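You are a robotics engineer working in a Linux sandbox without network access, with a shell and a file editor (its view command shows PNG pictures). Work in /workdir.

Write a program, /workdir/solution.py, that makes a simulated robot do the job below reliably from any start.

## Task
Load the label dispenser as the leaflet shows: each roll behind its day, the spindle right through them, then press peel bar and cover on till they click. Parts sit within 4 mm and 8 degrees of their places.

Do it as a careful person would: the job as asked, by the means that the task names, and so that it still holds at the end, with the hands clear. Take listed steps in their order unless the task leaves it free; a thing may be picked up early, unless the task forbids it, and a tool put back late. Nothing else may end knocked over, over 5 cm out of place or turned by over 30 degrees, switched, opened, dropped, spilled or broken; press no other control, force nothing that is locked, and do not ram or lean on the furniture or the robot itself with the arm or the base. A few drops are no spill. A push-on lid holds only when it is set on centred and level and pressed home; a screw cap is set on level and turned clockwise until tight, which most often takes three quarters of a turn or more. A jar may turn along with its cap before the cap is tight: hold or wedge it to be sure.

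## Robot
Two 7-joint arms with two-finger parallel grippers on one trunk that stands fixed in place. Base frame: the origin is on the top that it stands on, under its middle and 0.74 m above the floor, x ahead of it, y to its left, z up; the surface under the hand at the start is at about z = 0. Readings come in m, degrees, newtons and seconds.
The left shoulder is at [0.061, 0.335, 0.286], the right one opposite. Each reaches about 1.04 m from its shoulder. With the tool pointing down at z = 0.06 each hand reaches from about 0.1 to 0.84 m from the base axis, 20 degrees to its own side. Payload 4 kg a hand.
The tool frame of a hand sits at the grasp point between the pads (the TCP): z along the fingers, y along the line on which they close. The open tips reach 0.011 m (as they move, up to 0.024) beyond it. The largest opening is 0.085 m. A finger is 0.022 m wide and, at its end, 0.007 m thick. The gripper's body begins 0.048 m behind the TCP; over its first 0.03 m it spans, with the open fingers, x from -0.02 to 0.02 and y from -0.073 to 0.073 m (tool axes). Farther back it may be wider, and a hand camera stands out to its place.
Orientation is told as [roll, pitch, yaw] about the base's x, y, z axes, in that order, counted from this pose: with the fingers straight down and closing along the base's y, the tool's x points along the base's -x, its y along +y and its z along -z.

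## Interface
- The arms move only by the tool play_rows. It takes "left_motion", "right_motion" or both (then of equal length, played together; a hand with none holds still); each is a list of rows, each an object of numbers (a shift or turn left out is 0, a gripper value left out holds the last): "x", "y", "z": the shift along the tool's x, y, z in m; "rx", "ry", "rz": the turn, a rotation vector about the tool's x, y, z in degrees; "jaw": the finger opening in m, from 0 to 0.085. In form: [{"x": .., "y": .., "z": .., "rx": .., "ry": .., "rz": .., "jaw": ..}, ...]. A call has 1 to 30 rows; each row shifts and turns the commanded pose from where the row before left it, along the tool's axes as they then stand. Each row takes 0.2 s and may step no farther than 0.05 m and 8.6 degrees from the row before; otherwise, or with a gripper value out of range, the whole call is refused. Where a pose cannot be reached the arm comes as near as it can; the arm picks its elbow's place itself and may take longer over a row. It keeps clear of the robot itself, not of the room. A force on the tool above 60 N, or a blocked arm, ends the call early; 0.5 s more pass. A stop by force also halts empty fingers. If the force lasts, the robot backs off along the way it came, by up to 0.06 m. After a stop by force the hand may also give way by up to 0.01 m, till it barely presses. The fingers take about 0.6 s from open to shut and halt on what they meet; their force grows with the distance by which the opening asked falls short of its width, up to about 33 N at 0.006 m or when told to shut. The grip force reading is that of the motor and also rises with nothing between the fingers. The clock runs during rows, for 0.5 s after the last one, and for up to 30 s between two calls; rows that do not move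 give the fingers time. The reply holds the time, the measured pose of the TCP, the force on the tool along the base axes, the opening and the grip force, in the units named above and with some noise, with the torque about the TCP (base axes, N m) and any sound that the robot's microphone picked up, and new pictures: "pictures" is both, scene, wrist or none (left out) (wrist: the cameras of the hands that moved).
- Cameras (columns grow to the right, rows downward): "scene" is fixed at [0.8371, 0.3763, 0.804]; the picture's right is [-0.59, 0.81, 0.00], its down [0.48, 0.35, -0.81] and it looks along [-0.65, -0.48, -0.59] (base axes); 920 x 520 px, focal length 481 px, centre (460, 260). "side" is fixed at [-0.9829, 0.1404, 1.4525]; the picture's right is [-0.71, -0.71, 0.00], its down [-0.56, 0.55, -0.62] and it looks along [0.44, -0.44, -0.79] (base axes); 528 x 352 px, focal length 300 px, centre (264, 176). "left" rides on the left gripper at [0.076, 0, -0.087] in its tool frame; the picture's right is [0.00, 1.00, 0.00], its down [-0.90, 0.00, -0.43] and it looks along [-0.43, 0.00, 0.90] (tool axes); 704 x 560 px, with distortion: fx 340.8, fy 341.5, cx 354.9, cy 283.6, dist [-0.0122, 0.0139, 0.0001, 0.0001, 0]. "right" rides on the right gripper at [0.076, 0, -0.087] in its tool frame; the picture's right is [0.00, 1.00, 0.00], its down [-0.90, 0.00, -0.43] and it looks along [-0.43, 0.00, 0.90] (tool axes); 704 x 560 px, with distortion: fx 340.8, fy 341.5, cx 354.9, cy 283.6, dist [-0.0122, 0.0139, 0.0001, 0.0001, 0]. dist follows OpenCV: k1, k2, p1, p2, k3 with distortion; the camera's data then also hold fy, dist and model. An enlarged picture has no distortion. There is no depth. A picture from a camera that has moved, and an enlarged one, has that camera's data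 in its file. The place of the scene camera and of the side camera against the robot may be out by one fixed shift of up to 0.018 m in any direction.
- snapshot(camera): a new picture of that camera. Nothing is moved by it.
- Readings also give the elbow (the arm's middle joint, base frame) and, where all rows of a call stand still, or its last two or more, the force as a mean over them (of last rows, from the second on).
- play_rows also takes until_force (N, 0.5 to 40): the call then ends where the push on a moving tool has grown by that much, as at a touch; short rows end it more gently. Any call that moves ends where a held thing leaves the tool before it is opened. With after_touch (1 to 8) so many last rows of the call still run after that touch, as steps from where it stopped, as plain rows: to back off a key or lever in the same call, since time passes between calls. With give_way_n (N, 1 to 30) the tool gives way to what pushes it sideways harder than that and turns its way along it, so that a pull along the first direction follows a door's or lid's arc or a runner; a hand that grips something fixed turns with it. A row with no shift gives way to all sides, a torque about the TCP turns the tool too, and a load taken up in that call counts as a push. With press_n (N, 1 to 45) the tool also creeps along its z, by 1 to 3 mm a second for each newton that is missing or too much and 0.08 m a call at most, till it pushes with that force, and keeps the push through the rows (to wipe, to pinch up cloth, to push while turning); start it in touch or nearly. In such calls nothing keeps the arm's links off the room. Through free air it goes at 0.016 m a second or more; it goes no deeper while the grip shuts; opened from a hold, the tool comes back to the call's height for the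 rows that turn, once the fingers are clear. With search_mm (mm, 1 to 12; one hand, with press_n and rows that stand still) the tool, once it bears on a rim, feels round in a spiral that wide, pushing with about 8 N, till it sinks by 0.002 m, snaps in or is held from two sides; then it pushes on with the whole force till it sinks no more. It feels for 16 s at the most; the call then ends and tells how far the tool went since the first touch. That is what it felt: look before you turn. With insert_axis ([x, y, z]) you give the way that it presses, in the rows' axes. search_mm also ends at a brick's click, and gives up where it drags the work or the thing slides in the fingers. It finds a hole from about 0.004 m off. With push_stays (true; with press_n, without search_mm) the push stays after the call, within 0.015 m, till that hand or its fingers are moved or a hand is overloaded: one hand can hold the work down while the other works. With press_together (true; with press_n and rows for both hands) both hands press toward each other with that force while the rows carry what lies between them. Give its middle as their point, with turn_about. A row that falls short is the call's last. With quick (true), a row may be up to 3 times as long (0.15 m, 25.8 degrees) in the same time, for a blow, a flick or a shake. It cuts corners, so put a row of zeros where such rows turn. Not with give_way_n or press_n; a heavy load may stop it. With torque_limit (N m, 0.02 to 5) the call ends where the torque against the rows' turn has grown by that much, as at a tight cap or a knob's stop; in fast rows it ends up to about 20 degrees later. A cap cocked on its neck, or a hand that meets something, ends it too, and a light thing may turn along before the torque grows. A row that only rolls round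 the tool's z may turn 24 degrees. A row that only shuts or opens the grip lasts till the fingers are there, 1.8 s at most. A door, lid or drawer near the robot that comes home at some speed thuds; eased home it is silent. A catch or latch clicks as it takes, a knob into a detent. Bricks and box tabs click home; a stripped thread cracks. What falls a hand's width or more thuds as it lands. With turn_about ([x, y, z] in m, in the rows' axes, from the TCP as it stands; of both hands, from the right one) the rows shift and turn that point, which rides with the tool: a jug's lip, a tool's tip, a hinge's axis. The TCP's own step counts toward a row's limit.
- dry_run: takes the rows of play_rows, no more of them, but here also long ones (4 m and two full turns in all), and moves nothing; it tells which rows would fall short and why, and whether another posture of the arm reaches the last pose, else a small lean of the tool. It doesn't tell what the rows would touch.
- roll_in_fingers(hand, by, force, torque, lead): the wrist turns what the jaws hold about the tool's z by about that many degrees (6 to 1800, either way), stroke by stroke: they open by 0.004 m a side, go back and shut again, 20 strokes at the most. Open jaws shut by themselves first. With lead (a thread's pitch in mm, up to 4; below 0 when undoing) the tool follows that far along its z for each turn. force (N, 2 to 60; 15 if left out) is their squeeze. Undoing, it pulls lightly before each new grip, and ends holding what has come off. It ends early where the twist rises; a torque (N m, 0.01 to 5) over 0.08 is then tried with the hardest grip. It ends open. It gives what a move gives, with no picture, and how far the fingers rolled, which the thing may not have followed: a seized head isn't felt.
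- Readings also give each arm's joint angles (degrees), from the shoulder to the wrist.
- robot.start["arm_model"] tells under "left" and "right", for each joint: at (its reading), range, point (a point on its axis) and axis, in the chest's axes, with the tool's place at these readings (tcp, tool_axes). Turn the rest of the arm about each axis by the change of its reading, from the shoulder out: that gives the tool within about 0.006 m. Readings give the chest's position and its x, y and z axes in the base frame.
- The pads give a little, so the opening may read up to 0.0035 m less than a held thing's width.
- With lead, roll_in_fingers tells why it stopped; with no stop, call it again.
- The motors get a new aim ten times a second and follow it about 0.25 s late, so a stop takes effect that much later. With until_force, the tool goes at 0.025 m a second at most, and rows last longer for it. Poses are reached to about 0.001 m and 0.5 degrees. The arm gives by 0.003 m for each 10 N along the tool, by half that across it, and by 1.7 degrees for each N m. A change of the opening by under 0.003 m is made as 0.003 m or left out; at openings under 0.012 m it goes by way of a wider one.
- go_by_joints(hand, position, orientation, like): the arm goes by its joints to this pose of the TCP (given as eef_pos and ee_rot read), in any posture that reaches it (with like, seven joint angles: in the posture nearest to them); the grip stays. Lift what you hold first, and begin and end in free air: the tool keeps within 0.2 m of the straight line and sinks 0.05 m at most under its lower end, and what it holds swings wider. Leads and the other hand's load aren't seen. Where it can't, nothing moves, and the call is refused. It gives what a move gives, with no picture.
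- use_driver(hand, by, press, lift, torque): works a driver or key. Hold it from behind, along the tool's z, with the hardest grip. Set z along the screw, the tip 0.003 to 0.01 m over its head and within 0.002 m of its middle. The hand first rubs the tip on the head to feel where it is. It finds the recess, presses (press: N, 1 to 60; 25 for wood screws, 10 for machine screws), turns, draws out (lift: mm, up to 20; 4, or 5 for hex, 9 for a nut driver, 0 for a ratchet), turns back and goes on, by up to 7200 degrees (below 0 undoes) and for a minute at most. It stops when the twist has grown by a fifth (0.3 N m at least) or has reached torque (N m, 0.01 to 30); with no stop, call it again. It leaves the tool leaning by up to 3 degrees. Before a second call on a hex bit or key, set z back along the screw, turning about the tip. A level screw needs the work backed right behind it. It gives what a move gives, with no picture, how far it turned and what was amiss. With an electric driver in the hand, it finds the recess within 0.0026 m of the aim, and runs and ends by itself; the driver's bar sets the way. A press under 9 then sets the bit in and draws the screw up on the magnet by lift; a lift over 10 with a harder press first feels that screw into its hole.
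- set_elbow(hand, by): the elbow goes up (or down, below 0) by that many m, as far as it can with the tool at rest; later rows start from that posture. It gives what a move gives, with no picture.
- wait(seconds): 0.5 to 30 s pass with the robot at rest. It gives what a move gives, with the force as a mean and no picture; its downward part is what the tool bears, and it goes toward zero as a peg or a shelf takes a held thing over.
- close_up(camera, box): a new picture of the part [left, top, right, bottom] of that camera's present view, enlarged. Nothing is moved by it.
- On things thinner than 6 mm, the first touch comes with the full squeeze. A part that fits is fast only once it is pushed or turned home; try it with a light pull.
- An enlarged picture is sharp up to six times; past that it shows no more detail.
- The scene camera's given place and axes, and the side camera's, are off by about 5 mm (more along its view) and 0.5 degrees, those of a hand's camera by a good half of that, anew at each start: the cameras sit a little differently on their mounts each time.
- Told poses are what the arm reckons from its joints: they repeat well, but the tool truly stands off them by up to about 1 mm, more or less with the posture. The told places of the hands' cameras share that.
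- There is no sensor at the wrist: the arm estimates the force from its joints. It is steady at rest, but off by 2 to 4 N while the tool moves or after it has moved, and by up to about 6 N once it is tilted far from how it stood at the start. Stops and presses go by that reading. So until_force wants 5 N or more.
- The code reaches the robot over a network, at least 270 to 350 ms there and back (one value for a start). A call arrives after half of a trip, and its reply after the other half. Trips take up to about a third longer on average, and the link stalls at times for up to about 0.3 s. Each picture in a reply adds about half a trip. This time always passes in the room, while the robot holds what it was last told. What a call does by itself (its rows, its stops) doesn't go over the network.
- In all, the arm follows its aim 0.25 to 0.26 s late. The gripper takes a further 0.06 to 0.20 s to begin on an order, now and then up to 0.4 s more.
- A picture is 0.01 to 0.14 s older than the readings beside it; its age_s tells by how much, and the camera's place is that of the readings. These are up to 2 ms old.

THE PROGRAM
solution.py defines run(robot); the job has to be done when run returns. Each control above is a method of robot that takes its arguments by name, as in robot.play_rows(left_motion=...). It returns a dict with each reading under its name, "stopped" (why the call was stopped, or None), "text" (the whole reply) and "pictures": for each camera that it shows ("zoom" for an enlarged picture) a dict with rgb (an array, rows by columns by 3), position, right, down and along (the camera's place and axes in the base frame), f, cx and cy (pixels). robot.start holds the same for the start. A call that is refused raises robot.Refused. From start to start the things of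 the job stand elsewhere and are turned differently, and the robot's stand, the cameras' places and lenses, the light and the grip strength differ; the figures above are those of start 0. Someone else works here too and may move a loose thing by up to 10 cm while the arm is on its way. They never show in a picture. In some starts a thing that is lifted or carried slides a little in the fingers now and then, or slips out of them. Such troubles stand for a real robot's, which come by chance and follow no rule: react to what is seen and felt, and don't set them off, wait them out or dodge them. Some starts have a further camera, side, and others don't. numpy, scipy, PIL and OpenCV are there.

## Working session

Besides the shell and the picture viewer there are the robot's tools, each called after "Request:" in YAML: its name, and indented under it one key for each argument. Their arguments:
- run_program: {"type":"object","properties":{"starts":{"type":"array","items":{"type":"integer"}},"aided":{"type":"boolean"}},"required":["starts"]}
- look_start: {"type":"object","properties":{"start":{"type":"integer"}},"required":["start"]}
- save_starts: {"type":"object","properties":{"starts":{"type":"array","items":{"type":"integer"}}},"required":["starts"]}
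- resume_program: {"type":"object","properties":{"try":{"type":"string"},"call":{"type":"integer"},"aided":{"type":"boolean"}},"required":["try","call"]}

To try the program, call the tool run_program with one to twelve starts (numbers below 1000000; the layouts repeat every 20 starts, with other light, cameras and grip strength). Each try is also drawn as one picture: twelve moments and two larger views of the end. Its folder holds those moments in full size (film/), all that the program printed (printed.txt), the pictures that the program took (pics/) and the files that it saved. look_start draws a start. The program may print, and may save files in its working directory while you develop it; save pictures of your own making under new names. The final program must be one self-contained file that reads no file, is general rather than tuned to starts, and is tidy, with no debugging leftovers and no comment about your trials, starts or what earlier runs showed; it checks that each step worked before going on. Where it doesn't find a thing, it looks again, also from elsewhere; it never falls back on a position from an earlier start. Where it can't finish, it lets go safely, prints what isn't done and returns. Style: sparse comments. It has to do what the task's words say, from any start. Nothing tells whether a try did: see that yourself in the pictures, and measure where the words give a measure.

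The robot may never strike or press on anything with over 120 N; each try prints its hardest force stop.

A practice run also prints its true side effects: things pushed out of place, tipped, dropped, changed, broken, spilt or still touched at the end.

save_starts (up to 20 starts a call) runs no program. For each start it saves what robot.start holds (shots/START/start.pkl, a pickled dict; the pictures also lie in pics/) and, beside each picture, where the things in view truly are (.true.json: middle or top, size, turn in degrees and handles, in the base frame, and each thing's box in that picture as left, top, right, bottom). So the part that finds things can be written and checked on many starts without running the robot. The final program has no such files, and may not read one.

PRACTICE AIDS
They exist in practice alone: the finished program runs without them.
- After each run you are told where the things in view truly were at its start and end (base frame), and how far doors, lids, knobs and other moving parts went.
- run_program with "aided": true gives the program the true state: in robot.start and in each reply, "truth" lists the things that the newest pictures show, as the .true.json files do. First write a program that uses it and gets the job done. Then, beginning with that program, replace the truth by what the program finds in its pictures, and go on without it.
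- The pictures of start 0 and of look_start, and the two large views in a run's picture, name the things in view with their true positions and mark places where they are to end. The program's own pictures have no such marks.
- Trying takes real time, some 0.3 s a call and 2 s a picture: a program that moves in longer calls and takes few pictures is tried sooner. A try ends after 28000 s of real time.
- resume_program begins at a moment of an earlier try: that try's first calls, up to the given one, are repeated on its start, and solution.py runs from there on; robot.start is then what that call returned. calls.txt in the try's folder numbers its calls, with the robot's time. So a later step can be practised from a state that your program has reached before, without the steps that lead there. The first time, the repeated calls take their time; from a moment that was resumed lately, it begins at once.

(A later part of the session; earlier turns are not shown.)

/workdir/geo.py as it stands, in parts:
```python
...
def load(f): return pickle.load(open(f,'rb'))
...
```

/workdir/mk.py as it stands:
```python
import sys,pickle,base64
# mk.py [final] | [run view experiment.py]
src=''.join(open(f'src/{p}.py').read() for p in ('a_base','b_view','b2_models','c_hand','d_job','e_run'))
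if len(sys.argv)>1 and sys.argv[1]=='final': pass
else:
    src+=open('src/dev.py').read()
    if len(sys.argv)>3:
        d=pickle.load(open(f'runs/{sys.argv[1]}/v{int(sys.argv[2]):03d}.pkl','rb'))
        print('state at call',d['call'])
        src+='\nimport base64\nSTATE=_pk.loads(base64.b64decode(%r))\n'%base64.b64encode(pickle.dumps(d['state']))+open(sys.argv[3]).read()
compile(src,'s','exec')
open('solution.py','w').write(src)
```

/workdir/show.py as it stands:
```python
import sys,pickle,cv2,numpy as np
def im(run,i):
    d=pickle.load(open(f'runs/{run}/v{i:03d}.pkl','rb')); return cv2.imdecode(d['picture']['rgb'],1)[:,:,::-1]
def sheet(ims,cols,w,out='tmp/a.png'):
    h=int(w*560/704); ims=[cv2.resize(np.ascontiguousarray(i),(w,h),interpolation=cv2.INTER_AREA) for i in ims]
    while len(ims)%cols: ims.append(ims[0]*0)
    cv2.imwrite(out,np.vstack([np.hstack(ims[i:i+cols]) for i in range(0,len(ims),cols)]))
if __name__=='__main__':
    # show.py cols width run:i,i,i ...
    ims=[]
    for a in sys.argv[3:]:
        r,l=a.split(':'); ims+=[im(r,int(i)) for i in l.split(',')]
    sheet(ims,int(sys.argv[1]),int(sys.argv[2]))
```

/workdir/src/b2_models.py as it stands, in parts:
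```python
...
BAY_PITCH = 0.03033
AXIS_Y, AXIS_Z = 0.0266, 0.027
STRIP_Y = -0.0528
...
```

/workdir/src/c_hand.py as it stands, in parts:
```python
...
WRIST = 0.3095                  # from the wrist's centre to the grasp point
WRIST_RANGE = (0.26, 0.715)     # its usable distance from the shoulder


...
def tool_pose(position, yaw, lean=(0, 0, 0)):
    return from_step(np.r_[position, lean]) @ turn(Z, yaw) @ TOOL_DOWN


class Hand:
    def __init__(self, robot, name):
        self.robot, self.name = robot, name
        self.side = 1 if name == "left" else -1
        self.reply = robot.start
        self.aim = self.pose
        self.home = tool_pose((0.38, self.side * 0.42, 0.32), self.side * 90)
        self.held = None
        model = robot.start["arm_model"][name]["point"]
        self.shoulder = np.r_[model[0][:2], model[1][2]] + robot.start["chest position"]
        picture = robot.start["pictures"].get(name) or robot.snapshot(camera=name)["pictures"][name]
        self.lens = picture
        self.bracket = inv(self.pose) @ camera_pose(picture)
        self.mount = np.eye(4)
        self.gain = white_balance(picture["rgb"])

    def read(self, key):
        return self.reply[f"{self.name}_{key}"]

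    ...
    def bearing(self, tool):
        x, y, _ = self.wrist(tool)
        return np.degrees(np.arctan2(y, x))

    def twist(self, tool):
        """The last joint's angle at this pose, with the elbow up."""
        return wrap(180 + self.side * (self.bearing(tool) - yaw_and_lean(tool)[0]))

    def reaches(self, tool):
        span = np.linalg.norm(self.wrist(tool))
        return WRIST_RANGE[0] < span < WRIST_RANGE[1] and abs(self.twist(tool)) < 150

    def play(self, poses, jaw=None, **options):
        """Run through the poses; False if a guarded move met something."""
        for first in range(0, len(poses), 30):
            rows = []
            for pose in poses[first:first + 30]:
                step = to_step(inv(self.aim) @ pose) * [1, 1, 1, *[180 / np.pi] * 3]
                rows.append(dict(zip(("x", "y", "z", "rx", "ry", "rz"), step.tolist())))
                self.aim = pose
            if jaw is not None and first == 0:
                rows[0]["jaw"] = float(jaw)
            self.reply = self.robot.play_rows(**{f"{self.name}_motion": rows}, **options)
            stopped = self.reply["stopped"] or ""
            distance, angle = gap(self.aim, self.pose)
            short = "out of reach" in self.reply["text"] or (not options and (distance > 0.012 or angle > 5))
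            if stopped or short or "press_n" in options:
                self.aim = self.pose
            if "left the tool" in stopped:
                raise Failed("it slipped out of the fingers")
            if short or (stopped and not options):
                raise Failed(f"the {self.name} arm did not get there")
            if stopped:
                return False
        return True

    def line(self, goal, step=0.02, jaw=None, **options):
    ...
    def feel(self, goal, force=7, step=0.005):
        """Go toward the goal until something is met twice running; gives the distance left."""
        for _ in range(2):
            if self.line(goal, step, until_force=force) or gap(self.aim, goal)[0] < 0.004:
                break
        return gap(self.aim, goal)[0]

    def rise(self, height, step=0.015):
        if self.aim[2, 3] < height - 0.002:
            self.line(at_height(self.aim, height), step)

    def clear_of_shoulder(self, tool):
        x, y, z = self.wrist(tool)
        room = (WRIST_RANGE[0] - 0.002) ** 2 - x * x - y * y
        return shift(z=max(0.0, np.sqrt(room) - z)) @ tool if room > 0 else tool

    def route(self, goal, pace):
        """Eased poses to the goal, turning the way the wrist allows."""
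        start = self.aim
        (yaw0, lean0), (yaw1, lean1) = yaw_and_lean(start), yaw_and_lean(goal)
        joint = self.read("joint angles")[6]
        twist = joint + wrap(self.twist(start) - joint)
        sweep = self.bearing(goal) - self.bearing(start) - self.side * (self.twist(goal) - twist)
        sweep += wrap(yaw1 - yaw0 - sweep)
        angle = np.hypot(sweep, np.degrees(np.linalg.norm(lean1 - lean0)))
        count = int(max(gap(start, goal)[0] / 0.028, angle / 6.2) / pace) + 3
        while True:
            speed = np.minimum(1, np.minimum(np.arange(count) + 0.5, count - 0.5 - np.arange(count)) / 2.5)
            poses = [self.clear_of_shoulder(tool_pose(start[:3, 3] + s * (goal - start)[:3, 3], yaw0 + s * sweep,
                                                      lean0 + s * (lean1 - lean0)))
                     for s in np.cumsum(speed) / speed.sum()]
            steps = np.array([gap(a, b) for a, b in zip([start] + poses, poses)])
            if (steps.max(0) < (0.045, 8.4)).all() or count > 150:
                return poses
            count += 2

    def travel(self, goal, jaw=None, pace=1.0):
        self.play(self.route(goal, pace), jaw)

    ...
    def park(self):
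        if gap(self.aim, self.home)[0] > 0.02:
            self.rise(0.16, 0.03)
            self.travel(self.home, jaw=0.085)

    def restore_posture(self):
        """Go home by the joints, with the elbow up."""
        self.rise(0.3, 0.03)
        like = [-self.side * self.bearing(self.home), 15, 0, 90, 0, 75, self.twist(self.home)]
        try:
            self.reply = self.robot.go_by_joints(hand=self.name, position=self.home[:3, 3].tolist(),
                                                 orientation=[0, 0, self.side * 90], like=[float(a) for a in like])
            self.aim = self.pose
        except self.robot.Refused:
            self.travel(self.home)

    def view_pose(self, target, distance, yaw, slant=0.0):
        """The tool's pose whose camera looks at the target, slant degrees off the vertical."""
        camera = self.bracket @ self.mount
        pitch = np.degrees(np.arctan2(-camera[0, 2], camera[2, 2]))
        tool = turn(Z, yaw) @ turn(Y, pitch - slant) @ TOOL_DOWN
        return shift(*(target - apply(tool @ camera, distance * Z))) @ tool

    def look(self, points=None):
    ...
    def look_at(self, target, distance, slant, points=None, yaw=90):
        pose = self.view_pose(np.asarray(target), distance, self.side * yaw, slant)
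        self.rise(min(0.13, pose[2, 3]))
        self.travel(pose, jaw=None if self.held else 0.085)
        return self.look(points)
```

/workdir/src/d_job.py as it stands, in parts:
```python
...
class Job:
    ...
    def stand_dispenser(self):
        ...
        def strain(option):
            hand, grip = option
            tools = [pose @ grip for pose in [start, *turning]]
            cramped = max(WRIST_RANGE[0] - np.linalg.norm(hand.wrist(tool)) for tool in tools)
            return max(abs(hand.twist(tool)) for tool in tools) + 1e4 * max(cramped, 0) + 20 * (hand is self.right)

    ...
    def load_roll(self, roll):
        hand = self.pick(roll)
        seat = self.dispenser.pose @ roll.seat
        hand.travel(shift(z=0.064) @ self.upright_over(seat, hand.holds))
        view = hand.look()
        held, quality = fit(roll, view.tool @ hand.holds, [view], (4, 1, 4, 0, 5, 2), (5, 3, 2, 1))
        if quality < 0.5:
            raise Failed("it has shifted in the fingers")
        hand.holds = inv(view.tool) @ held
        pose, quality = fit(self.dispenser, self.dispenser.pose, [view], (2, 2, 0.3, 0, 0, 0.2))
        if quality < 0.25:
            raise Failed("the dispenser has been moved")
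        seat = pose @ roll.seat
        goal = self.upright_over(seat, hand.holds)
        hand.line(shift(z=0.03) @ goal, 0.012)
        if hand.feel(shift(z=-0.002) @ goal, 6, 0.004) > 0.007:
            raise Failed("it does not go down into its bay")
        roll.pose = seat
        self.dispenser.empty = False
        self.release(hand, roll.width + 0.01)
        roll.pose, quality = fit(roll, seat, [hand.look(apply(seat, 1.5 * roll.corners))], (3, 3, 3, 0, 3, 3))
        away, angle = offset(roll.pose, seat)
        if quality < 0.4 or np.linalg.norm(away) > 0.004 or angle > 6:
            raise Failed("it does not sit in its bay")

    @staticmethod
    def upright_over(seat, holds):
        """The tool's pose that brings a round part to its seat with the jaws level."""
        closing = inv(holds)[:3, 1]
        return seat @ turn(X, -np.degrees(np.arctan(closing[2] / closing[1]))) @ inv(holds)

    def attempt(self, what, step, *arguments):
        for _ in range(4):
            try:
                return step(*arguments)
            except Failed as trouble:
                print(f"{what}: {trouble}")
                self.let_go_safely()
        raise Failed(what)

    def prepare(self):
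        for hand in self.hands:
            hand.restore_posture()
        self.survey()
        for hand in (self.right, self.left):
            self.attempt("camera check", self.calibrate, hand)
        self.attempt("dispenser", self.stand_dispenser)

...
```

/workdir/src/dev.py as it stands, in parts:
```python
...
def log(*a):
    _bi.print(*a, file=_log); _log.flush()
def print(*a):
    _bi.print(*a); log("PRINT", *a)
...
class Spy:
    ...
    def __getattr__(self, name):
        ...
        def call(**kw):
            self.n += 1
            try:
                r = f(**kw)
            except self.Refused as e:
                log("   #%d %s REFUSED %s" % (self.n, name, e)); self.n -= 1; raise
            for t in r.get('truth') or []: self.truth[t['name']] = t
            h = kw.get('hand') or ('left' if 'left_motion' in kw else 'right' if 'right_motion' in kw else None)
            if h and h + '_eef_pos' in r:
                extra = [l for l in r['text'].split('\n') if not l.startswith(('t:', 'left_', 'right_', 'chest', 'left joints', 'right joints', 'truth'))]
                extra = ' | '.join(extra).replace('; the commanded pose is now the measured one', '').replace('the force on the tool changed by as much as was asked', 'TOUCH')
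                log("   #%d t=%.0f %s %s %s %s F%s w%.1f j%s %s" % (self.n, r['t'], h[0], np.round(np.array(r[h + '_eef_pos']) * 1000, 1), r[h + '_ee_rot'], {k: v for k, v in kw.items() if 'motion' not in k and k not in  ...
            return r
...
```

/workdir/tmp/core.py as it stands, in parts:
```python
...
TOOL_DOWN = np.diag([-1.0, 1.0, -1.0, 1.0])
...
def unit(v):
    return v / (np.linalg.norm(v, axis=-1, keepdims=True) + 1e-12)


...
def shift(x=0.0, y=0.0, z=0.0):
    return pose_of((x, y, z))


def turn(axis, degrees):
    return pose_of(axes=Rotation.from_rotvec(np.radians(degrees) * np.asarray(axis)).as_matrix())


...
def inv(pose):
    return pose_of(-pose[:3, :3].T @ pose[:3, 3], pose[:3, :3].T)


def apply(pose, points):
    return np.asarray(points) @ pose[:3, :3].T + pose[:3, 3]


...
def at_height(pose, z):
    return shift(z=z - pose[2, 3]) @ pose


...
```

```bash
cd /workdir && grep -v "^   " runs/010_start1/log.txt | cut -c1-170 | head -60; grep -n "PRINT" runs/010_start1/log.txt; awk '/#196 /,/#228 /' runs/010_start1/log.txt | grep "#" | cut -c1-260
```

```text
fit dispenser in see_dispenser v[3]: [257.3  12.3   0.4] yaw -151.27 tilt 0.00 q=0.99 moved [ 0.8  3.  -6.6  0.   0.   0.2]
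fit dispenser in see_dispenser v[7]: [257.9  10.8   9.1] yaw -151.45 tilt 0.00 q=1.00 moved [ 1.2  2.5  2.1  0.   0.  -0.2]
fit dispenser in see_dispenser v[11]: [258.4  13.2   7.2] yaw -151.37 tilt 0.00 q=1.00 moved [ 0.5  0.6  0.2  0.   0.  -0. ]
fit dispenser in stand_dispenser v[12]: [258.4  14.1   8.3] yaw -151.24 tilt 0.00 q=0.95 moved [-0.4 -0.7  1.1  0.   0.   0.1]
fit dispenser in stand_dispenser v[13]: [258.6  14.2   8.5] yaw -151.23 tilt 0.00 q=0.98 moved [-0.6 -0.8  1.2  0.   0.   0.1]
fit dispenser in see_dispenser v[14]: [254.9  20.6   7.2] yaw -89.96 tilt 0.00 q=0.98 moved [-0.6 -0.1  0.2  0.   0.   0. ]
fit Monday roll in inspect v[16]: [257.2 293.5  35.2] yaw 91.93 tilt 0.28 q=0.89 moved [-1.6 -0.6  4.4  0.  -0.3  0.2]
fit Monday roll in inspect v[16, 17]: [257.2 293.9  34.3] yaw 91.90 tilt 0.06 q=0.82 moved [ 0.4 -0.  -0.9 -0.   0.2 -0. ]
fit Monday roll in pick v[18]: [257.7 293.5  35.1] yaw -88.14 tilt -0.17 q=0.96 moved [ 0.5  0.4  0.8 -0.   0.1 -0. ]
fit Monday roll in pick v[19]: [257.8 293.4  35.2] yaw -88.20 tilt -0.22 q=0.90 moved [ 0.1  0.2  0.1  0.   0.1 -0.1]
fit Monday roll in load_roll v[20]: [283.9 111.6 100. ] yaw -90.26 tilt -0.01 q=0.90 moved [-1.6  0.2  1.8 -0.   0.3 -0.1]
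fit dispenser in load_roll v[20]: [255.1  19.6   7.6] yaw -90.09 tilt 0.00 q=0.87 moved [ 1.   0.1  0.4  0.   0.  -0.1]
fit Monday roll in load_roll v[21]: [281.9 109.1  36.6] yaw -90.11 tilt -0.27 q=0.78 moved [ 1.5  0.1  2.  -0.   0.3 -0. ]
fit Tuesday roll in inspect v[22]: [346.6 213.1  34.8] yaw 91.90 tilt 0.34 q=0.88 moved [ 0.4 -0.5  1.9 -0.  -0.4  0. ]
fit Tuesday roll in inspect v[22, 23]: [346.6 213.2  34.6] yaw 91.92 tilt 0.29 q=0.86 moved [ 0.1  0.  -0.2 -0.   0.1  0. ]
fit Tuesday roll in pick v[24]: [346.7 212.7  35.2] yaw -88.12 tilt -0.31 q=0.85 moved [ 0.5  0.1  0.5 -0.   0.  -0. ]
fit Tuesday roll in pick v[25]: [346.6 212.7  35.2] yaw -88.17 tilt -0.31 q=0.85 moved [ 0.  -0.1  0.1  0.  -0.  -0. ]
fit Tuesday roll in load_roll v[26]: [283.2  80.3  97.2] yaw -89.79 tilt -0.08 q=0.87 moved [-0.6 -0.2  0.4  0.  -0.1  0.1]
fit dispenser in load_roll v[26]: [255.   20.2   7.4] yaw -90.07 tilt 0.00 q=0.79 moved [ 0.3  0.1  0.2  0.   0.  -0.1]
fit Tuesday roll in load_roll v[27]: [281.9  80.   37.1] yaw -90.01 tilt -0.31 q=0.84 moved [ 0.8  0.2  2.7 -0.   0.3  0.1]
fit Wednesday roll in inspect v[28]: [340.4 380.7  35.6] yaw 92.18 tilt 0.26 q=0.85 moved [-2.2  0.5  4.  -0.  -0.3  0.5]
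fit Wednesday roll in inspect v[28, 29]: [340.4 381.1  34.8] yaw 92.17 tilt 0.08 q=0.79 moved [ 0.4  0.  -0.8  0.   0.2 -0. ]
fit Wednesday roll in pick v[30]: [340.7 380.3  35.8] yaw -87.84 tilt -0.24 q=0.87 moved [ 0.8  0.3  1.   0.   0.2 -0. ]
fit Wednesday roll in pick v[31]: [340.7 380.4  35.9] yaw -87.93 tilt -0.19 q=0.90 moved [-0.1  0.1  0.1  0.  -0.1 -0.1]
fit Wednesday roll in load_roll v[32]: [282.9  50.1  97.5] yaw -89.59 tilt 0.01 q=0.87 moved [-0.7 -0.3 -0.2 -0.   0.2  0.1]
fit dispenser in load_roll v[32]: [254.9  20.7   7.8] yaw -89.83 tilt 0.00 q=0.94 moved [-0.1  0.   0.6  0.   0.   0.1]
fit Wednesday roll in load_roll v[33]: [281.8  49.8  36.6] yaw -90.03 tilt -0.28 q=0.73 moved [ 1.3  0.3  1.8  0.   0.3 -0.2]
fit Thursday roll in inspect v[34]: [260.  237.5  35.8] yaw 92.14 tilt 0.28 q=0.85 moved [-1.1 -0.8  5.9 -0.   0.1  0.8]
fit Thursday roll in inspect v[34, 35]: [260.  237.9  34.9] yaw 92.11 tilt 0.09 q=0.79 moved [ 0.4 -0.  -0.9 -0.   0.2 -0. ]
fit Thursday roll in pick v[36]: [260.3 237.3  36. ] yaw -88.00 tilt -0.17 q=0.95 moved [ 0.6  0.2  1.  -0.   0.1 -0.1]
fit Thursday roll in pick v[37]: [260.3 236.9  36. ] yaw -88.13 tilt -0.11 q=0.83 moved [ 0.4 -0.   0.   0.  -0.1 -0.1]
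fit Thursday roll in load_roll v[38]: [283.8  20.9  98.7] yaw -89.53 tilt 0.34 q=0.90 moved [-0.7 -0.3  0.3 -0.   0.1  0.3]
fit dispenser in load_roll v[38]: [255.3  21.1   7.5] yaw -89.93 tilt 0.00 q=0.99 moved [-0.5  0.3  0.3  0.   0.   0. ]
fit Thursday roll in load_roll v[39]: [282.2  21.4  36.6] yaw -90.09 tilt -0.27 q=0.88 moved [-0.3  0.3  2.   0.   0.3 -0.2]
fit Friday roll in inspect v[40]: [343.2 324.9  35.6] yaw 92.07 tilt 0.30 q=0.87 moved [-1.7 -0.2  5.4  0.  -0.5  0.1]
fit Friday roll in inspect v[40, 41]: [343.1 325.2  35. ] yaw 92.07 tilt 0.15 q=0.81 moved [ 0.3 -0.  -0.6  0.   0.2 -0. ]
fit Friday roll in pick v[42]: [343.  324.4  35.7] yaw -87.92 tilt -0.24 q=0.87 moved [ 0.7 -0.1  0.8  0.   0.1  0. ]
fit Friday roll in pick v[43]: [343.2 324.5  35.9] yaw -87.96 tilt -0.23 q=0.88 moved [-0.1  0.2  0.1  0.  -0.  -0. ]
fit Friday roll in load_roll v[44]: [282.9 -10.8  97.4] yaw -90.22 tilt -0.20 q=0.93 moved [-0.6 -0.2 -0.4  0.  -0.1 -0.4]
fit dispenser in load_roll v[44]: [255.4  21.4   7.3] yaw -90.05 tilt 0.00 q=0.99 moved [-0.8  0.5  0.1  0.   0.  -0.1]
fit Friday roll in load_roll v[45]: [282.   -9.8  36.4] yaw -90.05 tilt -0.25 q=0.80 moved [0.9 0.  2.1 0.  0.3 0. ]
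fit Saturday roll in inspect v[46]: [255.8 349.4  35.9] yaw 92.14 tilt 0.38 q=0.89 moved [-2.3 -1.2  4.4 -0.  -0.3  0.2]
fit Saturday roll in inspect v[46, 47]: [255.8 350.   34.8] yaw 92.12 tilt 0.13 q=0.83 moved [ 0.5 -0.  -1.1  0.   0.3 -0. ]
fit Saturday roll in pick v[48]: [256.2 349.1  35.6] yaw -87.95 tilt -0.13 q=0.96 moved [ 0.9  0.3  0.8  0.   0.  -0.1]
fit Saturday roll in pick v[49]: [256.3 349.1  35.8] yaw -87.96 tilt -0.20 q=0.84 moved [ 0.   0.1  0.2 -0.   0.1 -0. ]
fit Saturday roll in load_roll v[50]: [283.4 -41.6  98.4] yaw -89.69 tilt 0.32 q=0.90 moved [-0.7 -0.2 -0.1  0.  -0.1  0.1]
fit dispenser in load_roll v[50]: [255.5  21.6   7.2] yaw -90.18 tilt 0.00 q=0.92 moved [-1.   0.6 -0.   0.   0.  -0.2]
PRINT Saturday roll: it does not go down into its bay
fit Saturday roll in inspect v[51]: [256.7 349.   35.7] yaw 92.05 tilt 0.39 q=0.90 moved [-1.  -0.9  0.9  0.  -0.3 -0.1]
fit Saturday roll in inspect v[51, 52]: [256.8 349.9  34. ] yaw 92.00 tilt 0.02 q=0.82 moved [ 0.8 -0.  -1.7 -0.   0.4 -0.1]
fit Saturday roll in pick v[53]: [257.6 349.4  35.5] yaw -88.02 tilt -0.26 q=0.95 moved [ 0.5  0.8  1.5 -0.   0.2 -0. ]
fit Saturday roll in pick v[54]: [257.8 349.2  35.6] yaw -88.05 tilt -0.32 q=0.85 moved [ 0.2  0.2  0.1  0.   0.1 -0. ]
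PRINT Saturday roll: the left arm did not get there
fit Saturday roll in inspect v[55]: [258.4 350.2  35.6] yaw 91.93 tilt 0.36 q=0.88 moved [ 0.2 -1.7  1.6  0.  -0.3 -0.1]
fit Saturday roll in inspect v[55, 56]: [258.5 350.9  34.1] yaw 91.88 tilt 0.03 q=0.81 moved [ 0.7 -0.1 -1.5 -0.   0.3 -0.1]
fit Saturday roll in pick v[57]: [258.3 349.9  35.5] yaw -88.07 tilt -0.22 q=0.96 moved [ 1.  -0.3  1.4  0.   0.2  0.1]
fit Saturday roll in pick v[58]: [258.5 349.7  35.8] yaw -88.15 tilt -0.36 q=0.83 moved [ 0.3  0.3  0.4  0.   0.1 -0.1]
PRINT Saturday roll: the left arm did not get there
fit Saturday roll in inspect v[59]: [258.5 350.1  35.7] yaw 91.51 tilt 0.36 q=0.88 moved [-0.8  0.1  1.6  0.  -0.3 -0.4]
fit Saturday roll in inspect v[59, 60]: [258.5 350.8  34.3] yaw 91.50 tilt 0.07 q=0.79 moved [ 0.7 -0.  -1.3 -0.   0.3 -0. ]
224:PRINT Saturday roll: it does not go down into its bay
249:PRINT Saturday roll: the left arm did not get there
274:PRINT Saturday roll: the left arm did not get there
298:PRINT Saturday roll: the left arm did not get there
306:PRINT Not done: Saturday roll, Sunday roll, spindle, peel bar, cover
   #196 t=364 l [277.1  69.1 108.6] [3.5, 0.4, 90.7]  F[1.7, 1.7, -1.2] w52.4 j[-56, -20] left hand out of reach, approached as far as the arm can: row 12 (row 12: joint 1 at its end (1 is at the shoulder); short by 0.028 m and 1.0 degrees)
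   #197 t=365 l [277.6  69.6 112.7] [3.6, 0.4, 90.8]  F[1.2, 1.5, -1.5] w52.4 j[-56, -20] 
   #198 t=369 l [259.  350.  113.4] [12.1, -0.5, 92.4]  F[1.1, -0.1, -1.1] w52.4 j[-65, 12] 
   #199 t=372 l [258.8 350.   48.5] [12.1, -0.5, 92.3] {'until_force': 7} F[1.3, 1.1, -0.8] w52.4 j[-73, 6] 
   #200 t=374 l [259.  350.1  48.7] [12.1, -0.5, 92.3]  F[1.2, 1.0, -0.6] w64.0 j[-73, 6] 
   #201 t=375 l [259.5 350.   60.8] [12.0, -0.5, 92.3]  F[1.7, 1.7, -0.7] w64.0 j[-71, 7] 
   #202 t=376 l [259.5 350.5 123.6] [12.0, -0.5, 92.3]  F[0.1, 0.6, -1.5] w64.0 j[-64, 12] 
   #203 t=378 l [259.8 350.2 142. ] [12.0, -0.5, 92.4]  F[0.6, 0.4, -2.3] w64.0 j[-62, 14] 
   #204 t=379 l [256.6 314.8 164.3] [0.2, -2.6, 90.0]  F[0.2, 0.3, -0.7] w85.2 j[-52, 4] 
   #206 t=382 l [257.3 379.7 168.2] [0.1, 25.7, 90.2]  F[1.2, -1.2, -1.1] w85.2 j[-85, 33] 
   #208 t=385 l [276.3 352.3 120. ] [12.0, -0.3, 92.1]  F[2.2, 2.1, -1.0] w68.0 j[-69, 11] 
   #209 t=387 l [269.2 351.8  86.5] [12.1, -0.2, 92.2] {'until_force': 7} F[1.4, 1.1, -2.1] w68.0 j[-72, 8] 
   #211 t=390 l [260.2 350.8  48.8] [12.1, -0.2, 92.2] {'until_force': 7} F[1.3, 1.2, -1.4] w68.0 j[-76, 5] 
   #213 t=393 l [260.4 350.5  48.9] [12.0, -0.2, 92.2]  F[1.4, 1.3, -1.4] w52.4 j[-76, 5] 
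   #214 t=394 l [260.7 350.6  60.8] [12.0, -0.2, 92.2]  F[1.0, 1.3, -1.9] w52.4 j[-74, 6] 
   #215 t=396 l [260.8 350.8 109.4] [12.0, -0.1, 92.2]  F[2.2, 0.7, -1.8] w52.4 j[-69, 9] 
   #216 t=399 l [278.1  68.9 112. ] [3.5, 0.1, 91.3]  F[2.0, 1.1, -1.1] w52.4 j[-57, -22] left hand out of reach, approached as far as the arm can: row 12 (row 12: joint 1 at its end (1 is at the shoulder); short by 0.027 m and 1.0 degrees)
   #217 t=403 l [261.3 351.1 111.1] [12.0, -0.2, 91.6]  F[1.5, 0.7, -1.6] w52.4 j[-67, 11] 
   #218 t=407 l [260.5 350.8  48.9] [12.0, -0.2, 91.6] {'until_force': 7} F[1.3, 1.7, -0.2] w52.4 j[-75, 6] stopped in row 13 (left hand): TOUCH; the commanded pose now lies on the row's line, as far along as the tool got
   #219 t=408 l [260.5 350.8  48.8] [12.0, -0.2, 91.6]  F[1.6, 2.1, -1.0] w64.0 j[-75, 6] 
   #220 t=409 l [261.1 350.8  60.9] [12.0, -0.2, 91.5]  F[2.1, 1.5, -1.0] w64.0 j[-73, 7] 
   #221 t=411 l [260.5 350.5 124.2] [11.9, -0.2, 91.6]  F[0.4, 1.7, -0.7] w64.4 j[-65, 12] 
   #222 t=412 l [260.5 350.6 140.3] [11.9, -0.2, 91.6]  F[0.7, 1.2, -1.4] w64.4 j[-64, 13] 
   #223 t=414 l [258.  314.8 162.6] [-0.3, -2.4, 90.2]  F[2.7, 1.5, -1.4] w85.2 j[-53, 3] 
   #225 t=417 l [257.8 378.9 166.3] [-0.1, 25.6, 90.2]  F[1.9, 0.3, -0.2] w85.2 j[-86, 31] 
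   #227 t=420 l [277.1 351.3 119.6] [12.1, -0.2, 91.7]  F[1.0, 2.3, -0.7] w68.4 j[-70, 11] 
   #228 t=422 l [269.6 351.1  85.2] [12.1, -0.1, 91.7] {'until_force': 7} F[1.1, 1.2, -1.5] w68.0 j[-73, 8] 
```

```bash
cd /workdir && grep "#" runs/010_start1/log.txt | grep " l " | awk '{print}' | sed -E 's/ F\[.*\] w[0-9.]+ / /' | cut -c1-150 | sed -n '28,48p'; echo; sed -n 216,226p runs/010_start1/log.txt | cut -c1-260; python3 - <<'E'
import pickle,numpy as np
d=pickle.load(open('/workdir/shots/1/start.pkl','rb'))
for k,v in d['arm_model']['left'].items(): print(k,v)
E
```

```text
   #72 t=156 l [347.1 175.6 161.4] [0.0, -2.5, 90.2]  j[15, 51] 
   #74 t=159 l [346.8 241.  165.3] [-0.2, 25.7, 90.0]  j[17, 113] 
   #76 t=162 l [347.6 212.1 120.8] [0.0, -0.5, 92.0]  j[18, 60] 
   #77 t=164 l [347.5 212.2  85.2] [0.0, -0.5, 92.0] {'until_force': 7} j[23, 58] 
   #79 t=167 l [347.5 212.   45.9] [0.0, -0.5, 92.0] {'until_force': 7} j[29, 56] 
   #81 t=170 l [347.5 212.   46. ] [0.0, -0.5, 92.0]  j[29, 56] 
   #82 t=171 l [347.6 211.7  58.1] [0.0, -0.5, 92.0]  j[27, 56] 
   #83 t=173 l [347.2 212.1 107.7] [0.0, -0.5, 92.0]  j[20, 58] 
   #84 t=176 l [282.4  79.6 108. ] [0.0, -0.4, 90.3]  j[22, 33] 
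   #86 t=178 l [282.7  79.3  73.6] [0.1, -0.4, 90.2]  j[27, 32] 
   #87 t=180 l [282.2  78.5  48. ] [0.0, -0.4, 90.3] {'until_force': 6} j[31, 31] stopped in row 9 (left hand): TOUCH; the commanded pose now lies on 
   #88 t=182 l [282.6  79.6  48.4] [0.1, -0.4, 89.8] {'until_force': 6} j[31, 32] stopped in row 2 (left hand): TOUCH; the commanded pose now lies on 
   #89 t=183 l [282.4  79.3  47.1] [0.1, -0.4, 89.8]  j[31, 32] 
   #90 t=184 l [282.   79.2  60. ] [0.1, -0.4, 89.8]  j[29, 32] 
   #91 t=186 l [282.3  79.7 123.2] [0.0, -0.4, 89.8]  j[20, 34] 
   #93 t=188 l [282.6  78.7 128.9] [0.1, -0.4, 89.8]  j[20, 35] 
   #94 t=191 l [340.2 346.4 159.2] [-0.1, -2.2, 90.2]  j[9, 88] 
   #96 t=194 l [340.4 409.6 165.3] [0.0, 25.8, 90.3]  j[20, 141] 
   #98 t=197 l [340.1 380.3 120.3] [-0.2, 0.1, 92.2]  j[15, 98] 
   #99 t=199 l [340.8 380.4  85.8] [-0.2, 0.1, 92.2] {'until_force': 7} j[20, 98] 
   #101 t=202 l [340.8 379.6  46.4] [0.0, -0.3, 92.2] {'until_force': 7} j[27, 97] 

   #171 t=315 l [258.4 348.9 107.3] [12.0, 0.0, 92.3]  F[1.7, 0.3, -1.3] w52.4 j[24, 127] 
   #172 t=320 l [282.5 -41.5 109.9] [0.1, 0.5, 90.4]  F[0.7, 1.2, -1.1] w52.4 j[39, 69] 
   view 50 (call 173)
fit Saturday roll in load_roll v[50]: [283.4 -41.6  98.4] yaw -89.69 tilt 0.32 q=0.90 moved [-0.7 -0.2 -0.1  0.  -0.1  0.1]
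fit dispenser in load_roll v[50]: [255.5  21.6   7.2] yaw -90.18 tilt 0.00 q=0.92 moved [-1.   0.6 -0.   0.   0.  -0.2]
   #174 t=322 l [283. -41.  75.] [0.1, 0.3, 89.9]  F[1.7, 2.4, -1.5] w52.4 j[43, 72] 
   #175 t=324 l [282.1 -40.9  50.2] [0.2, 0.4, 89.9] {'until_force': 6} F[1.7, 0.9, -0.7] w52.4 j[45, 74] stopped in row 9 (left hand): TOUCH; the commanded pose now lies on the row's line, as far along as the tool got
   #176 t=326 l [282.4 -40.7  50.5] [0.3, 0.3, 89.9] {'until_force': 6} F[2.1, 0.6, -1.1] w52.4 j[45, 74] stopped in row 2 (left hand): TOUCH; the commanded pose now lies on the row's line, as far along as the tool got
PRINT Saturday roll: it does not go down into its bay
   #177 t=328 l [282.4 -41.8 111.7] [-0.2, 0.2, 89.9]  F[0.3, 0.6, -2.4] w52.4 j[39, 68] 
   #178 t=332 l [258.  348.6 112.2] [11.4, -0.3, 92.1]  F[1.1, 0.4, -1.5] w52.4 j[22, 125] 
at [123.9, -29.66, 76.31, 96.01, 28.85, 91.47, 131.05]
range [[-175.0, 175.0], [-126.0, 126.0], [-175.0, 175.0], [2.0, 145.0], [-175.0, 175.0], [-117.0, 117.0], [-175.0, 175.0]]
point [[0.06, 0.33, -0.1283], [0.0645, 0.327, 0.0], [0.1278, 0.4099, 0.1828], [0.1816, 0.4926, 0.3687], [0.3147, 0.3323, 0.3771], [0.3844, 0.2526, 0.3798], [0.3845, 0.2527, 0.2124]]
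axis [[0.0, 0.0, -1.0], [0.83, -0.5577, 0.0], [0.276, 0.4108, 0.869], [0.6674, 0.5687, -0.4808], [0.659, -0.7517, 0.0256], [0.7519, 0.6593, 0.0018], [0.0013, 0.0013, -1.0]]
slides [False, False, False, False, False, False, False]
tcp [0.3847, 0.2529, 0.0703]
tool_axes [[-1.0, -0.0034, -0.0013], [-0.0034, 1.0, 0.0013], [0.0013, 0.0013, -1.0]]
```

```bash
cd /workdir && sed -i "s/\[int(j) for j in r\[h + '_joint angles'\]\]\[1::5\]/' '.join(str(int(j)) for j in r[h + '_joint angles'])/" src/dev.py && grep "#" runs/010_start1/log.txt | grep " l " | sed -E 's/ F\[.*\] w[0-9.]+ / /; s/\{.*\}//; s/stopped.*//' | sed -n '95,135p' | cut -c1-90; cat > x.py <<'E'
def experiment(job, robot):
    h = job.left
    log(h.read('joint angles'), h.read('elbow'))
    for k in range(3):
        h.reply = robot.set_elbow(hand='left', by=0.3); log(h.read('elbow'))
    h.held = None
    for yaw in (90,):
        for x, y in ((0.26, 0.35), (0.34, 0.38), (0.26, 0.24)):
            for slant in (28, 0):
                h.travel(h.view_pose(np.array((x, y, 0.03)), 0.24, yaw, slant)); log(h.read('elbow'))
            h.reply = robot.set_elbow(hand='left', by=0.3); log(h.read('elbow'))
E
python3 mk.py 010_start1 55 x.py
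```

```text
   #165 t=307 l [266.1 349.7  85.2] [12.1, 0.0, 92.3]  j[29, 132] 
   #167 t=310 l [258.7 348.9  47. ] [12.1, 0.0, 92.3]  j[34, 141] 
   #169 t=312 l [258.7 348.9  46.8] [12.0, 0.1, 92.3]  j[34, 141] 
   #170 t=314 l [258.6 348.9  59. ] [12.0, 0.1, 92.3]  j[32, 138] 
   #171 t=315 l [258.4 348.9 107.3] [12.0, 0.0, 92.3]  j[24, 127] 
   #172 t=320 l [282.5 -41.5 109.9] [0.1, 0.5, 90.4]  j[39, 69] 
   #174 t=322 l [283. -41.  75.] [0.1, 0.3, 89.9]  j[43, 72] 
   #175 t=324 l [282.1 -40.9  50.2] [0.2, 0.4, 89.9]  j[45, 74] 
   #176 t=326 l [282.4 -40.7  50.5] [0.3, 0.3, 89.9]  j[45, 74] 
   #177 t=328 l [282.4 -41.8 111.7] [-0.2, 0.2, 89.9]  j[39, 68] 
   #178 t=332 l [258.  348.6 112.2] [11.4, -0.3, 92.1]  j[22, 125] 
   #179 t=335 l [257.7 348.4  47.1] [11.3, -0.2, 92.1]  j[33, 141] 
   #180 t=337 l [257.7 348.5  47. ] [11.8, 0.0, 92.0]  j[34, 141] 
   #181 t=338 l [257.6 348.5  59. ] [11.8, 0.0, 92.1]  j[31, 138] 
   #182 t=340 l [257.6 348.5 122.1] [11.7, 0.0, 92.1]  j[21, 123] 
   #183 t=341 l [258.1 348.9 139.7] [11.7, -0.1, 92.0]  j[18, 118] 
   #184 t=343 l [256.2 313.7 163.8] [0.2, -2.1, 90.2]  j[-8, 66] 
   #186 t=346 l [257.1 377.7 166. ] [0.3, 25.5, 90.3]  j[-40, 90] 
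   #188 t=349 l [275.1 350.6 118.7] [12.4, 0.0, 92.1]  j[-28, 57] 
   #189 t=351 l [267.4 350.2  84.2] [12.4, 0.1, 92.1]  j[-32, 51] 
   #191 t=354 l [259.9 349.4  46.8] [12.4, 0.0, 92.1]  j[-37, 43] 
   #193 t=357 l [259.7 349.6  46.9] [12.5, -0.3, 92.1]  j[-37, 43] 
   #194 t=358 l [260.2 349.8  58.7] [12.4, -0.3, 92.1]  j[-35, 45] 
   #195 t=360 l [260.5 349.6 107.8] [12.4, -0.3, 92.2]  j[-28, 55] 
   #196 t=364 l [277.1  69.1 108.6] [3.5, 0.4, 90.7]  j[-56, -20] left hand out of reach, 
   #197 t=365 l [277.6  69.6 112.7] [3.6, 0.4, 90.8]  j[-56, -20] 
   #198 t=369 l [259.  350.  113.4] [12.1, -0.5, 92.4]  j[-65, 12] 
   #199 t=372 l [258.8 350.   48.5] [12.1, -0.5, 92.3]  j[-73, 6] 
   #200 t=374 l [259.  350.1  48.7] [12.1, -0.5, 92.3]  j[-73, 6] 
   #201 t=375 l [259.5 350.   60.8] [12.0, -0.5, 92.3]  j[-71, 7] 
   #202 t=376 l [259.5 350.5 123.6] [12.0, -0.5, 92.3]  j[-64, 12] 
   #203 t=378 l [259.8 350.2 142. ] [12.0, -0.5, 92.4]  j[-62, 14] 
   #204 t=379 l [256.6 314.8 164.3] [0.2, -2.6, 90.0]  j[-52, 4] 
   #206 t=382 l [257.3 379.7 168.2] [0.1, 25.7, 90.2]  j[-85, 33] 
   #208 t=385 l [276.3 352.3 120. ] [12.0, -0.3, 92.1]  j[-69, 11] 
   #209 t=387 l [269.2 351.8  86.5] [12.1, -0.2, 92.2]  j[-72, 8] 
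   #211 t=390 l [260.2 350.8  48.8] [12.1, -0.2, 92.2]  j[-76, 5] 
   #213 t=393 l [260.4 350.5  48.9] [12.0, -0.2, 92.2]  j[-76, 5] 
   #214 t=394 l [260.7 350.6  60.8] [12.0, -0.2, 92.2]  j[-74, 6] 
   #215 t=396 l [260.8 350.8 109.4] [12.0, -0.1, 92.2]  j[-69, 9] 
   #216 t=399 l [278.1  68.9 112. ] [3.5, 0.1, 91.3]  j[-57, -22] left hand out of reach, 
state at call 205
```

Request:
resume_program:
  try: "010_start1"
  call: 205

```text
start 1: the program ran to its end; ended at 407 s after 14 calls; force stops 0; side effects: none; picture: runs/011_start1/film.png
truly, at the start (base frame, m): label dispenser middle [0.257, 0.014, 0.032], turned -151.0 degrees; monday label roll middle [0.257, 0.294, 0.034], turned 2.0 degrees; tuesday label roll middle [0.346, 0.213, 0.034], turned 2.0 degrees; wednesday label roll middle [0.34, 0.381, 0.034], turned 2.0 degrees; thursday label roll middle [0.259, 0.238, 0.034], turned 2.0 degrees; friday label roll middle [0.342, 0.325, 0.034], turned 2.0 degrees; saturday label roll middle [0.255, 0.35, 0.034], turned 2.0 degrees; sunday label roll middle [0.344, 0.269, 0.034], turned 2.0 degrees; roll spindle middle [0.316, -0.272, 0.021], turned 180.0 degrees; peel bar middle [0.35, -0.27, 0.023], turned -90.0 degrees; dispenser cover middle [0.417, -0.27, 0.025], turned -90.0 degrees; parts rest middle [0.375, -0.27, 0.01], turned -90.0 degrees; label dispenser leaflet middle [0.565, 0.117, 0.133], turned -79.0 degrees; roll board middle [0.3, 0.295, 0.007], turned -88.0 degrees
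truly, at the end (base frame, m): label dispenser middle [0.254, 0.02, 0.032], turned -90.0 degrees; tuesday label roll middle [0.281, 0.08, 0.035], turned -180.0 degrees; thursday label roll middle [0.281, 0.021, 0.036], turned 0.0 degrees; friday label roll middle [0.281, -0.01, 0.035], turned 0.0 degrees; saturday label roll middle [0.257, 0.35, 0.034], turned 2.0 degrees; sunday label roll middle [0.345, 0.269, 0.034], turned 2.0 degrees; roll spindle middle [0.316, -0.272, 0.021], turned 180.0 degrees; peel bar middle [0.35, -0.27, 0.023], turned -90.0 degrees; dispenser cover middle [0.417, -0.27, 0.025], turned -90.0 degrees; roll board middle [0.301, 0.295, 0.007], turned -88.0 degrees; label dispenser leaflet middle [0.565, 0.117, 0.133], turned -79.0 degrees; parts rest middle [0.375, -0.27, 0.01], turned -90.0 degrees; nozzle board middle [0.34, 0.315, -0.179], turned -90.0 degrees; spare spray arm middle [0.188, 0.4, -0.142], turned -90.0 degrees; work mat middle [0.188, 0.4, -0.183], turned -90.0 degrees; green t-shirt middle [0.392, -0.677, 0.044], its own corners (two of the hem, then the upper outer ends) [[0.297, -0.687, 0.005], [0.402, -0.658, 0.002], [0.312, -0.807, 0.012], [0.322, -0.617, 0.001]], the middle of its top edge [0.503, -0.71, 0.005], 12% lying open
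```

```bash
cd /workdir && cut -c1-250 runs/011_start1/log.txt; sed -i 's/^    o+=/    o+=/' e1.py
```

```text
[121.5, -52.2, 63.7, 140.7, 46.9, 77.9, 4.4] [0.2392, 0.6061, 0.548]
   #3 t=384 l [256.1 314.5 164.7] [0.4, -2.5, 90.1] {'by': 0.3} F[1.3, 0.3, -1.0] w85.2 j78 -7 66 140 13 44 67 left hand out of reach, approached as far as the arm can: row 1
[0.0589, 0.3808, 0.704]
   #4 t=386 l [256.  314.4 164.7] [0.4, -2.5, 90.1] {'by': 0.3} F[1.4, 0.4, -0.8] w85.2 j78 -7 66 140 13 44 67 left hand out of reach, approached as far as the arm can: row 1
[0.059, 0.382, 0.7041]
   #5 t=387 l [256.  314.4 164.7] [0.4, -2.5, 90.1] {'by': 0.3} F[1.2, 0.3, -0.9] w85.2 j78 -7 66 140 13 44 67 left hand out of reach, approached as far as the arm can: row 1
[0.059, 0.382, 0.7041]
   #6 t=388 l [259.7 313.3 159.1] [-0.1, -2.7, 90.1]  F[1.3, 0.8, 0.5] w85.2 j79 -5 69 141 11 41 70 
[0.064, 0.3644, 0.705]
   #7 t=390 l [258.7 378.4 161.1] [-0.3, 25.8, 90.0]  F[0.3, 0.1, 0.0] w85.2 j75 -37 96 134 15 51 97 
[0.011, 0.5739, 0.625]
   #8 t=393 l [259.1 378.1 161.4] [-0.4, 25.7, 89.9] {'by': 0.3} F[0.7, 0.4, -0.6] w85.2 j95 -15 136 134 -11 52 138 left hand out of reach, approached as far as the arm can: row 1
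[0.087, 0.435, 0.6929]
   #9 t=396 l [339.8 343.3 160.1] [-0.2, -2.5, 90.3]  F[1.1, 0.4, -0.5] w85.2 j137 -11 136 129 15 43 77 
[0.1288, 0.3708, 0.6988]
   #10 t=398 l [339.2 409.2 161.4] [-0.1, 25.5, 90.2]  F[1.0, 0.1, 0.7] w85.2 j101 -27 129 120 -1 53 119 
[0.1151, 0.514, 0.661]
   #11 t=400 l [339.4 408.8 161.5] [-0.1, 25.5, 90.2] {'by': 0.3} F[1.6, 0.1, 0.7] w85.2 j115 -22 150 120 -11 55 132 left hand out of reach, approached as far as the arm can: row 1
[0.144, 0.4639, 0.6759]
   #12 t=403 l [260.3 203.6 159.7] [-0.4, -2.2, 90.2]  F[1.7, 1.1, -1.2] w85.2 j157 -6 122 135 10 42 47 
[0.104, 0.332, 0.705]
   #13 t=406 l [259.8 268.  161.4] [0.0, 25.7, 90.2]  F[1.6, -0.4, -0.1] w85.2 j115 -6 138 142 -27 46 133 
[0.0941, 0.362, 0.7041]
   #14 t=407 l [259.8 267.9 161.4] [0.0, 25.5, 90.2] {'by': 0.3} F[1.6, -0.2, -0.1] w85.2 j115 -6 138 142 -27 45 133 left hand out of reach, approached as far as the arm can: row 1
[0.0929, 0.361, 0.7042]
cpu 0 s
```

```bash
cd /workdir && python3 - <<'E'
s=open('src/c_hand.py').read()
s=s.replace('''WRIST_RANGE = (0.26, 0.715)     # its usable distance from the shoulder
''','''UPPER_ARM, FOREARM = 0.4208, 0.3143
''')
s=s.replace("(0.38, self.side * 0.42, 0.32)","(0.45, self.side * 0.45, 0.28)")
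a=s.index('    def reaches(self'); b=s.index('    def play(self')
s=s[:a]+'''    def ease(self, tool):
        """Degrees that the arm has to spare: before the upper arm stands upright or the elbow is folded shut."""
        wrist = self.wrist(tool)
        span = np.linalg.norm(wrist)
        shoulder, elbow = np.degrees(np.arccos(np.clip(
            [(UPPER_ARM ** 2 + span ** 2 - FOREARM ** 2) / (2 * UPPER_ARM * span),
             (span ** 2 - UPPER_ARM ** 2 - FOREARM ** 2) / (2 * UPPER_ARM * FOREARM)], -1, 1)))
        return min(np.degrees(np.arccos(wrist[2] / span)) - shoulder - 9, 142 - elbow)

    def reaches(self, tool):
        return self.ease(tool) > 0 and np.linalg.norm(self.wrist(tool)) < 0.715 and abs(self.twist(tool)) < 155

    def eased(self, tool, pivot=None, least=0.0):
        """The pose, leant away from the shoulder about a point as far as the arm needs."""
        pivot = tool[:3, 3] if pivot is None else pivot
        axis = unit(np.cross(Z, pivot - self.shoulder))
        for lean in np.arange(0, 40, 0.5):
            pose = shift(*pivot) @ turn(axis, lean) @ shift(*-pivot) @ tool
            if self.ease(pose) >= least:
                break
        return pose

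'''+s[b:]
a=s.index('    def rise(self'); b=s.index('    def route(self')
s=s[:a]+'''    def rise(self, height, step=0.015):
        if self.aim[2, 3] < height - 0.002:
            goal = at_height(self.aim, height)
            self.line(self.eased(goal) if height > 0.125 else goal, step)

'''+s[b:]
s=s.replace('''        while True:
            speed''','''        least = min(0.0, self.ease(start), self.ease(goal)) - 0.1
        while True:
            speed''')
s=s.replace('''            poses = [self.clear_of_shoulder(tool_pose(start[:3, 3] + s * (goal - start)[:3, 3], yaw0 + s * sweep,
                                                      lean0 + s * (lean1 - lean0)))
''','''            poses = [self.eased(tool_pose(start[:3, 3] + s * (goal - start)[:3, 3], yaw0 + s * sweep,
                                          lean0 + s * (lean1 - lean0)), least=least)
''')
a=s.index('    def restore_posture'); b=s.index('    def view_pose')
s=s[:a]+'''    def elbow_up(self, goal):
        """Go by the joints to a pose in free air, in the posture that the other moves count on."""
        like = [-self.side * self.bearing(goal), 20, 0, 110, 0, 50, self.twist(goal)]
        angles = Rotation.from_matrix((goal @ TOOL_DOWN)[:3, :3]).as_euler("xyz", degrees=True)
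        try:
            self.reply = self.robot.go_by_joints(hand=self.name, position=goal[:3, 3].tolist(),
                                                 orientation=angles.tolist(), like=[float(a) for a in like])
            self.aim = self.pose
        except self.robot.Refused:
            self.travel(goal)

'''+s[b:]
s=s.replace('''        return shift(*(target - apply(tool @ camera, distance * Z))) @ tool
''','''        return self.eased(shift(*(target - apply(tool @ camera, distance * Z))) @ tool, target, 2.0)
''')
s=s.replace('''        self.rise(min(0.13, pose[2, 3]))
        self.travel(pose, jaw=None if self.held else 0.085)
''','''        self.rise(min(0.12, pose[2, 3]))
        self.travel(pose, jaw=None if self.held else 0.085)
        joints = self.read("joint angles")
        if joints[1] < 2 or abs(joints[2]) > 25:
            self.elbow_up(pose)
''')
s=s.replace("self.rise(0.16, 0.03)","self.rise(0.14, 0.03)")
open('src/c_hand.py','w').write(s)
s=open('src/d_job.py').read()
s=s.replace('''            hand.restore_posture()
''','''            hand.line(at_height(hand.aim, max(hand.aim[2, 3], 0.32)), 0.03)
            hand.elbow_up(hand.home)
''')
s=s.replace('''            cramped = max(WRIST_RANGE[0] - np.linalg.norm(hand.wrist(tool)) for tool in tools)
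            return max(abs(hand.twist(tool)) for tool in tools) + 1e4 * max(cramped, 0) + 20 * (hand is self.right)''','''            cramped = -min(0, *(hand.ease(tool) for tool in tools))
            return max(abs(hand.twist(tool)) for tool in tools) + 50 * cramped + 20 * (hand is self.right)''')
s=s.replace("self.upright_over(seat, hand.holds)","self.over_seat(hand, seat)")
a=s.index('    @staticmethod\n    def upright_over'); b=s.index('    def attempt')
s=s[:a]+'''    @staticmethod
    def over_seat(hand, seat):
        """The tool's pose that brings a round part to its seat with the jaws as level as the arm allows."""
        closing = inv(hand.holds)[:3, 1]
        level = -np.degrees(np.arctan(closing[2] / closing[1]))
        poses = [seat @ turn(X, level + lean) @ inv(hand.holds) for lean in (0, 3, -3, 6, -6, 9, -9)]
        return next((pose for pose in poses if hand.ease(pose) > -1), max(poses, key=hand.ease))

'''+s[b:]
s=s.replace("hand.feel(shift(z=-0.002) @ goal, 6, 0.004) > 0.007","hand.feel(shift(z=-0.001) @ goal, 6, 0.004) > 0.007")
open('src/d_job.py','w').write(s)
s=open('src/b2_models.py').read()
s=s.replace("AXIS_Y, AXIS_Z = 0.0266, 0.027","AXIS_Y, AXIS_Z = 0.0266, 0.0283")
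open('src/b2_models.py','w').write(s)
E
cat > lg.py <<'E'
import sys,re
# lg.py run [from_call to_call] : compact log
L=open(f'runs/{sys.argv[1]}/log.txt').read().split('\n'); a,b=(int(sys.argv[2]),int(sys.argv[3])) if len(sys.argv)>3 else (0,10**6); n=0
for l in L:
    m=re.match(r'   #(\d+)',l)
    if m: n=int(m[1])
    if a<=n<=b and not l.startswith('   view'):
        l=re.sub(r'; the commanded pose now.*?got','',l).replace("'until_force'",'uf').replace('stopped in ','').replace(' (left hand)','').replace(' (right hand)','')
        print(re.sub(r' +',' ',l)[:330])
E
python3 mk.py
```

```text
(no output)
```

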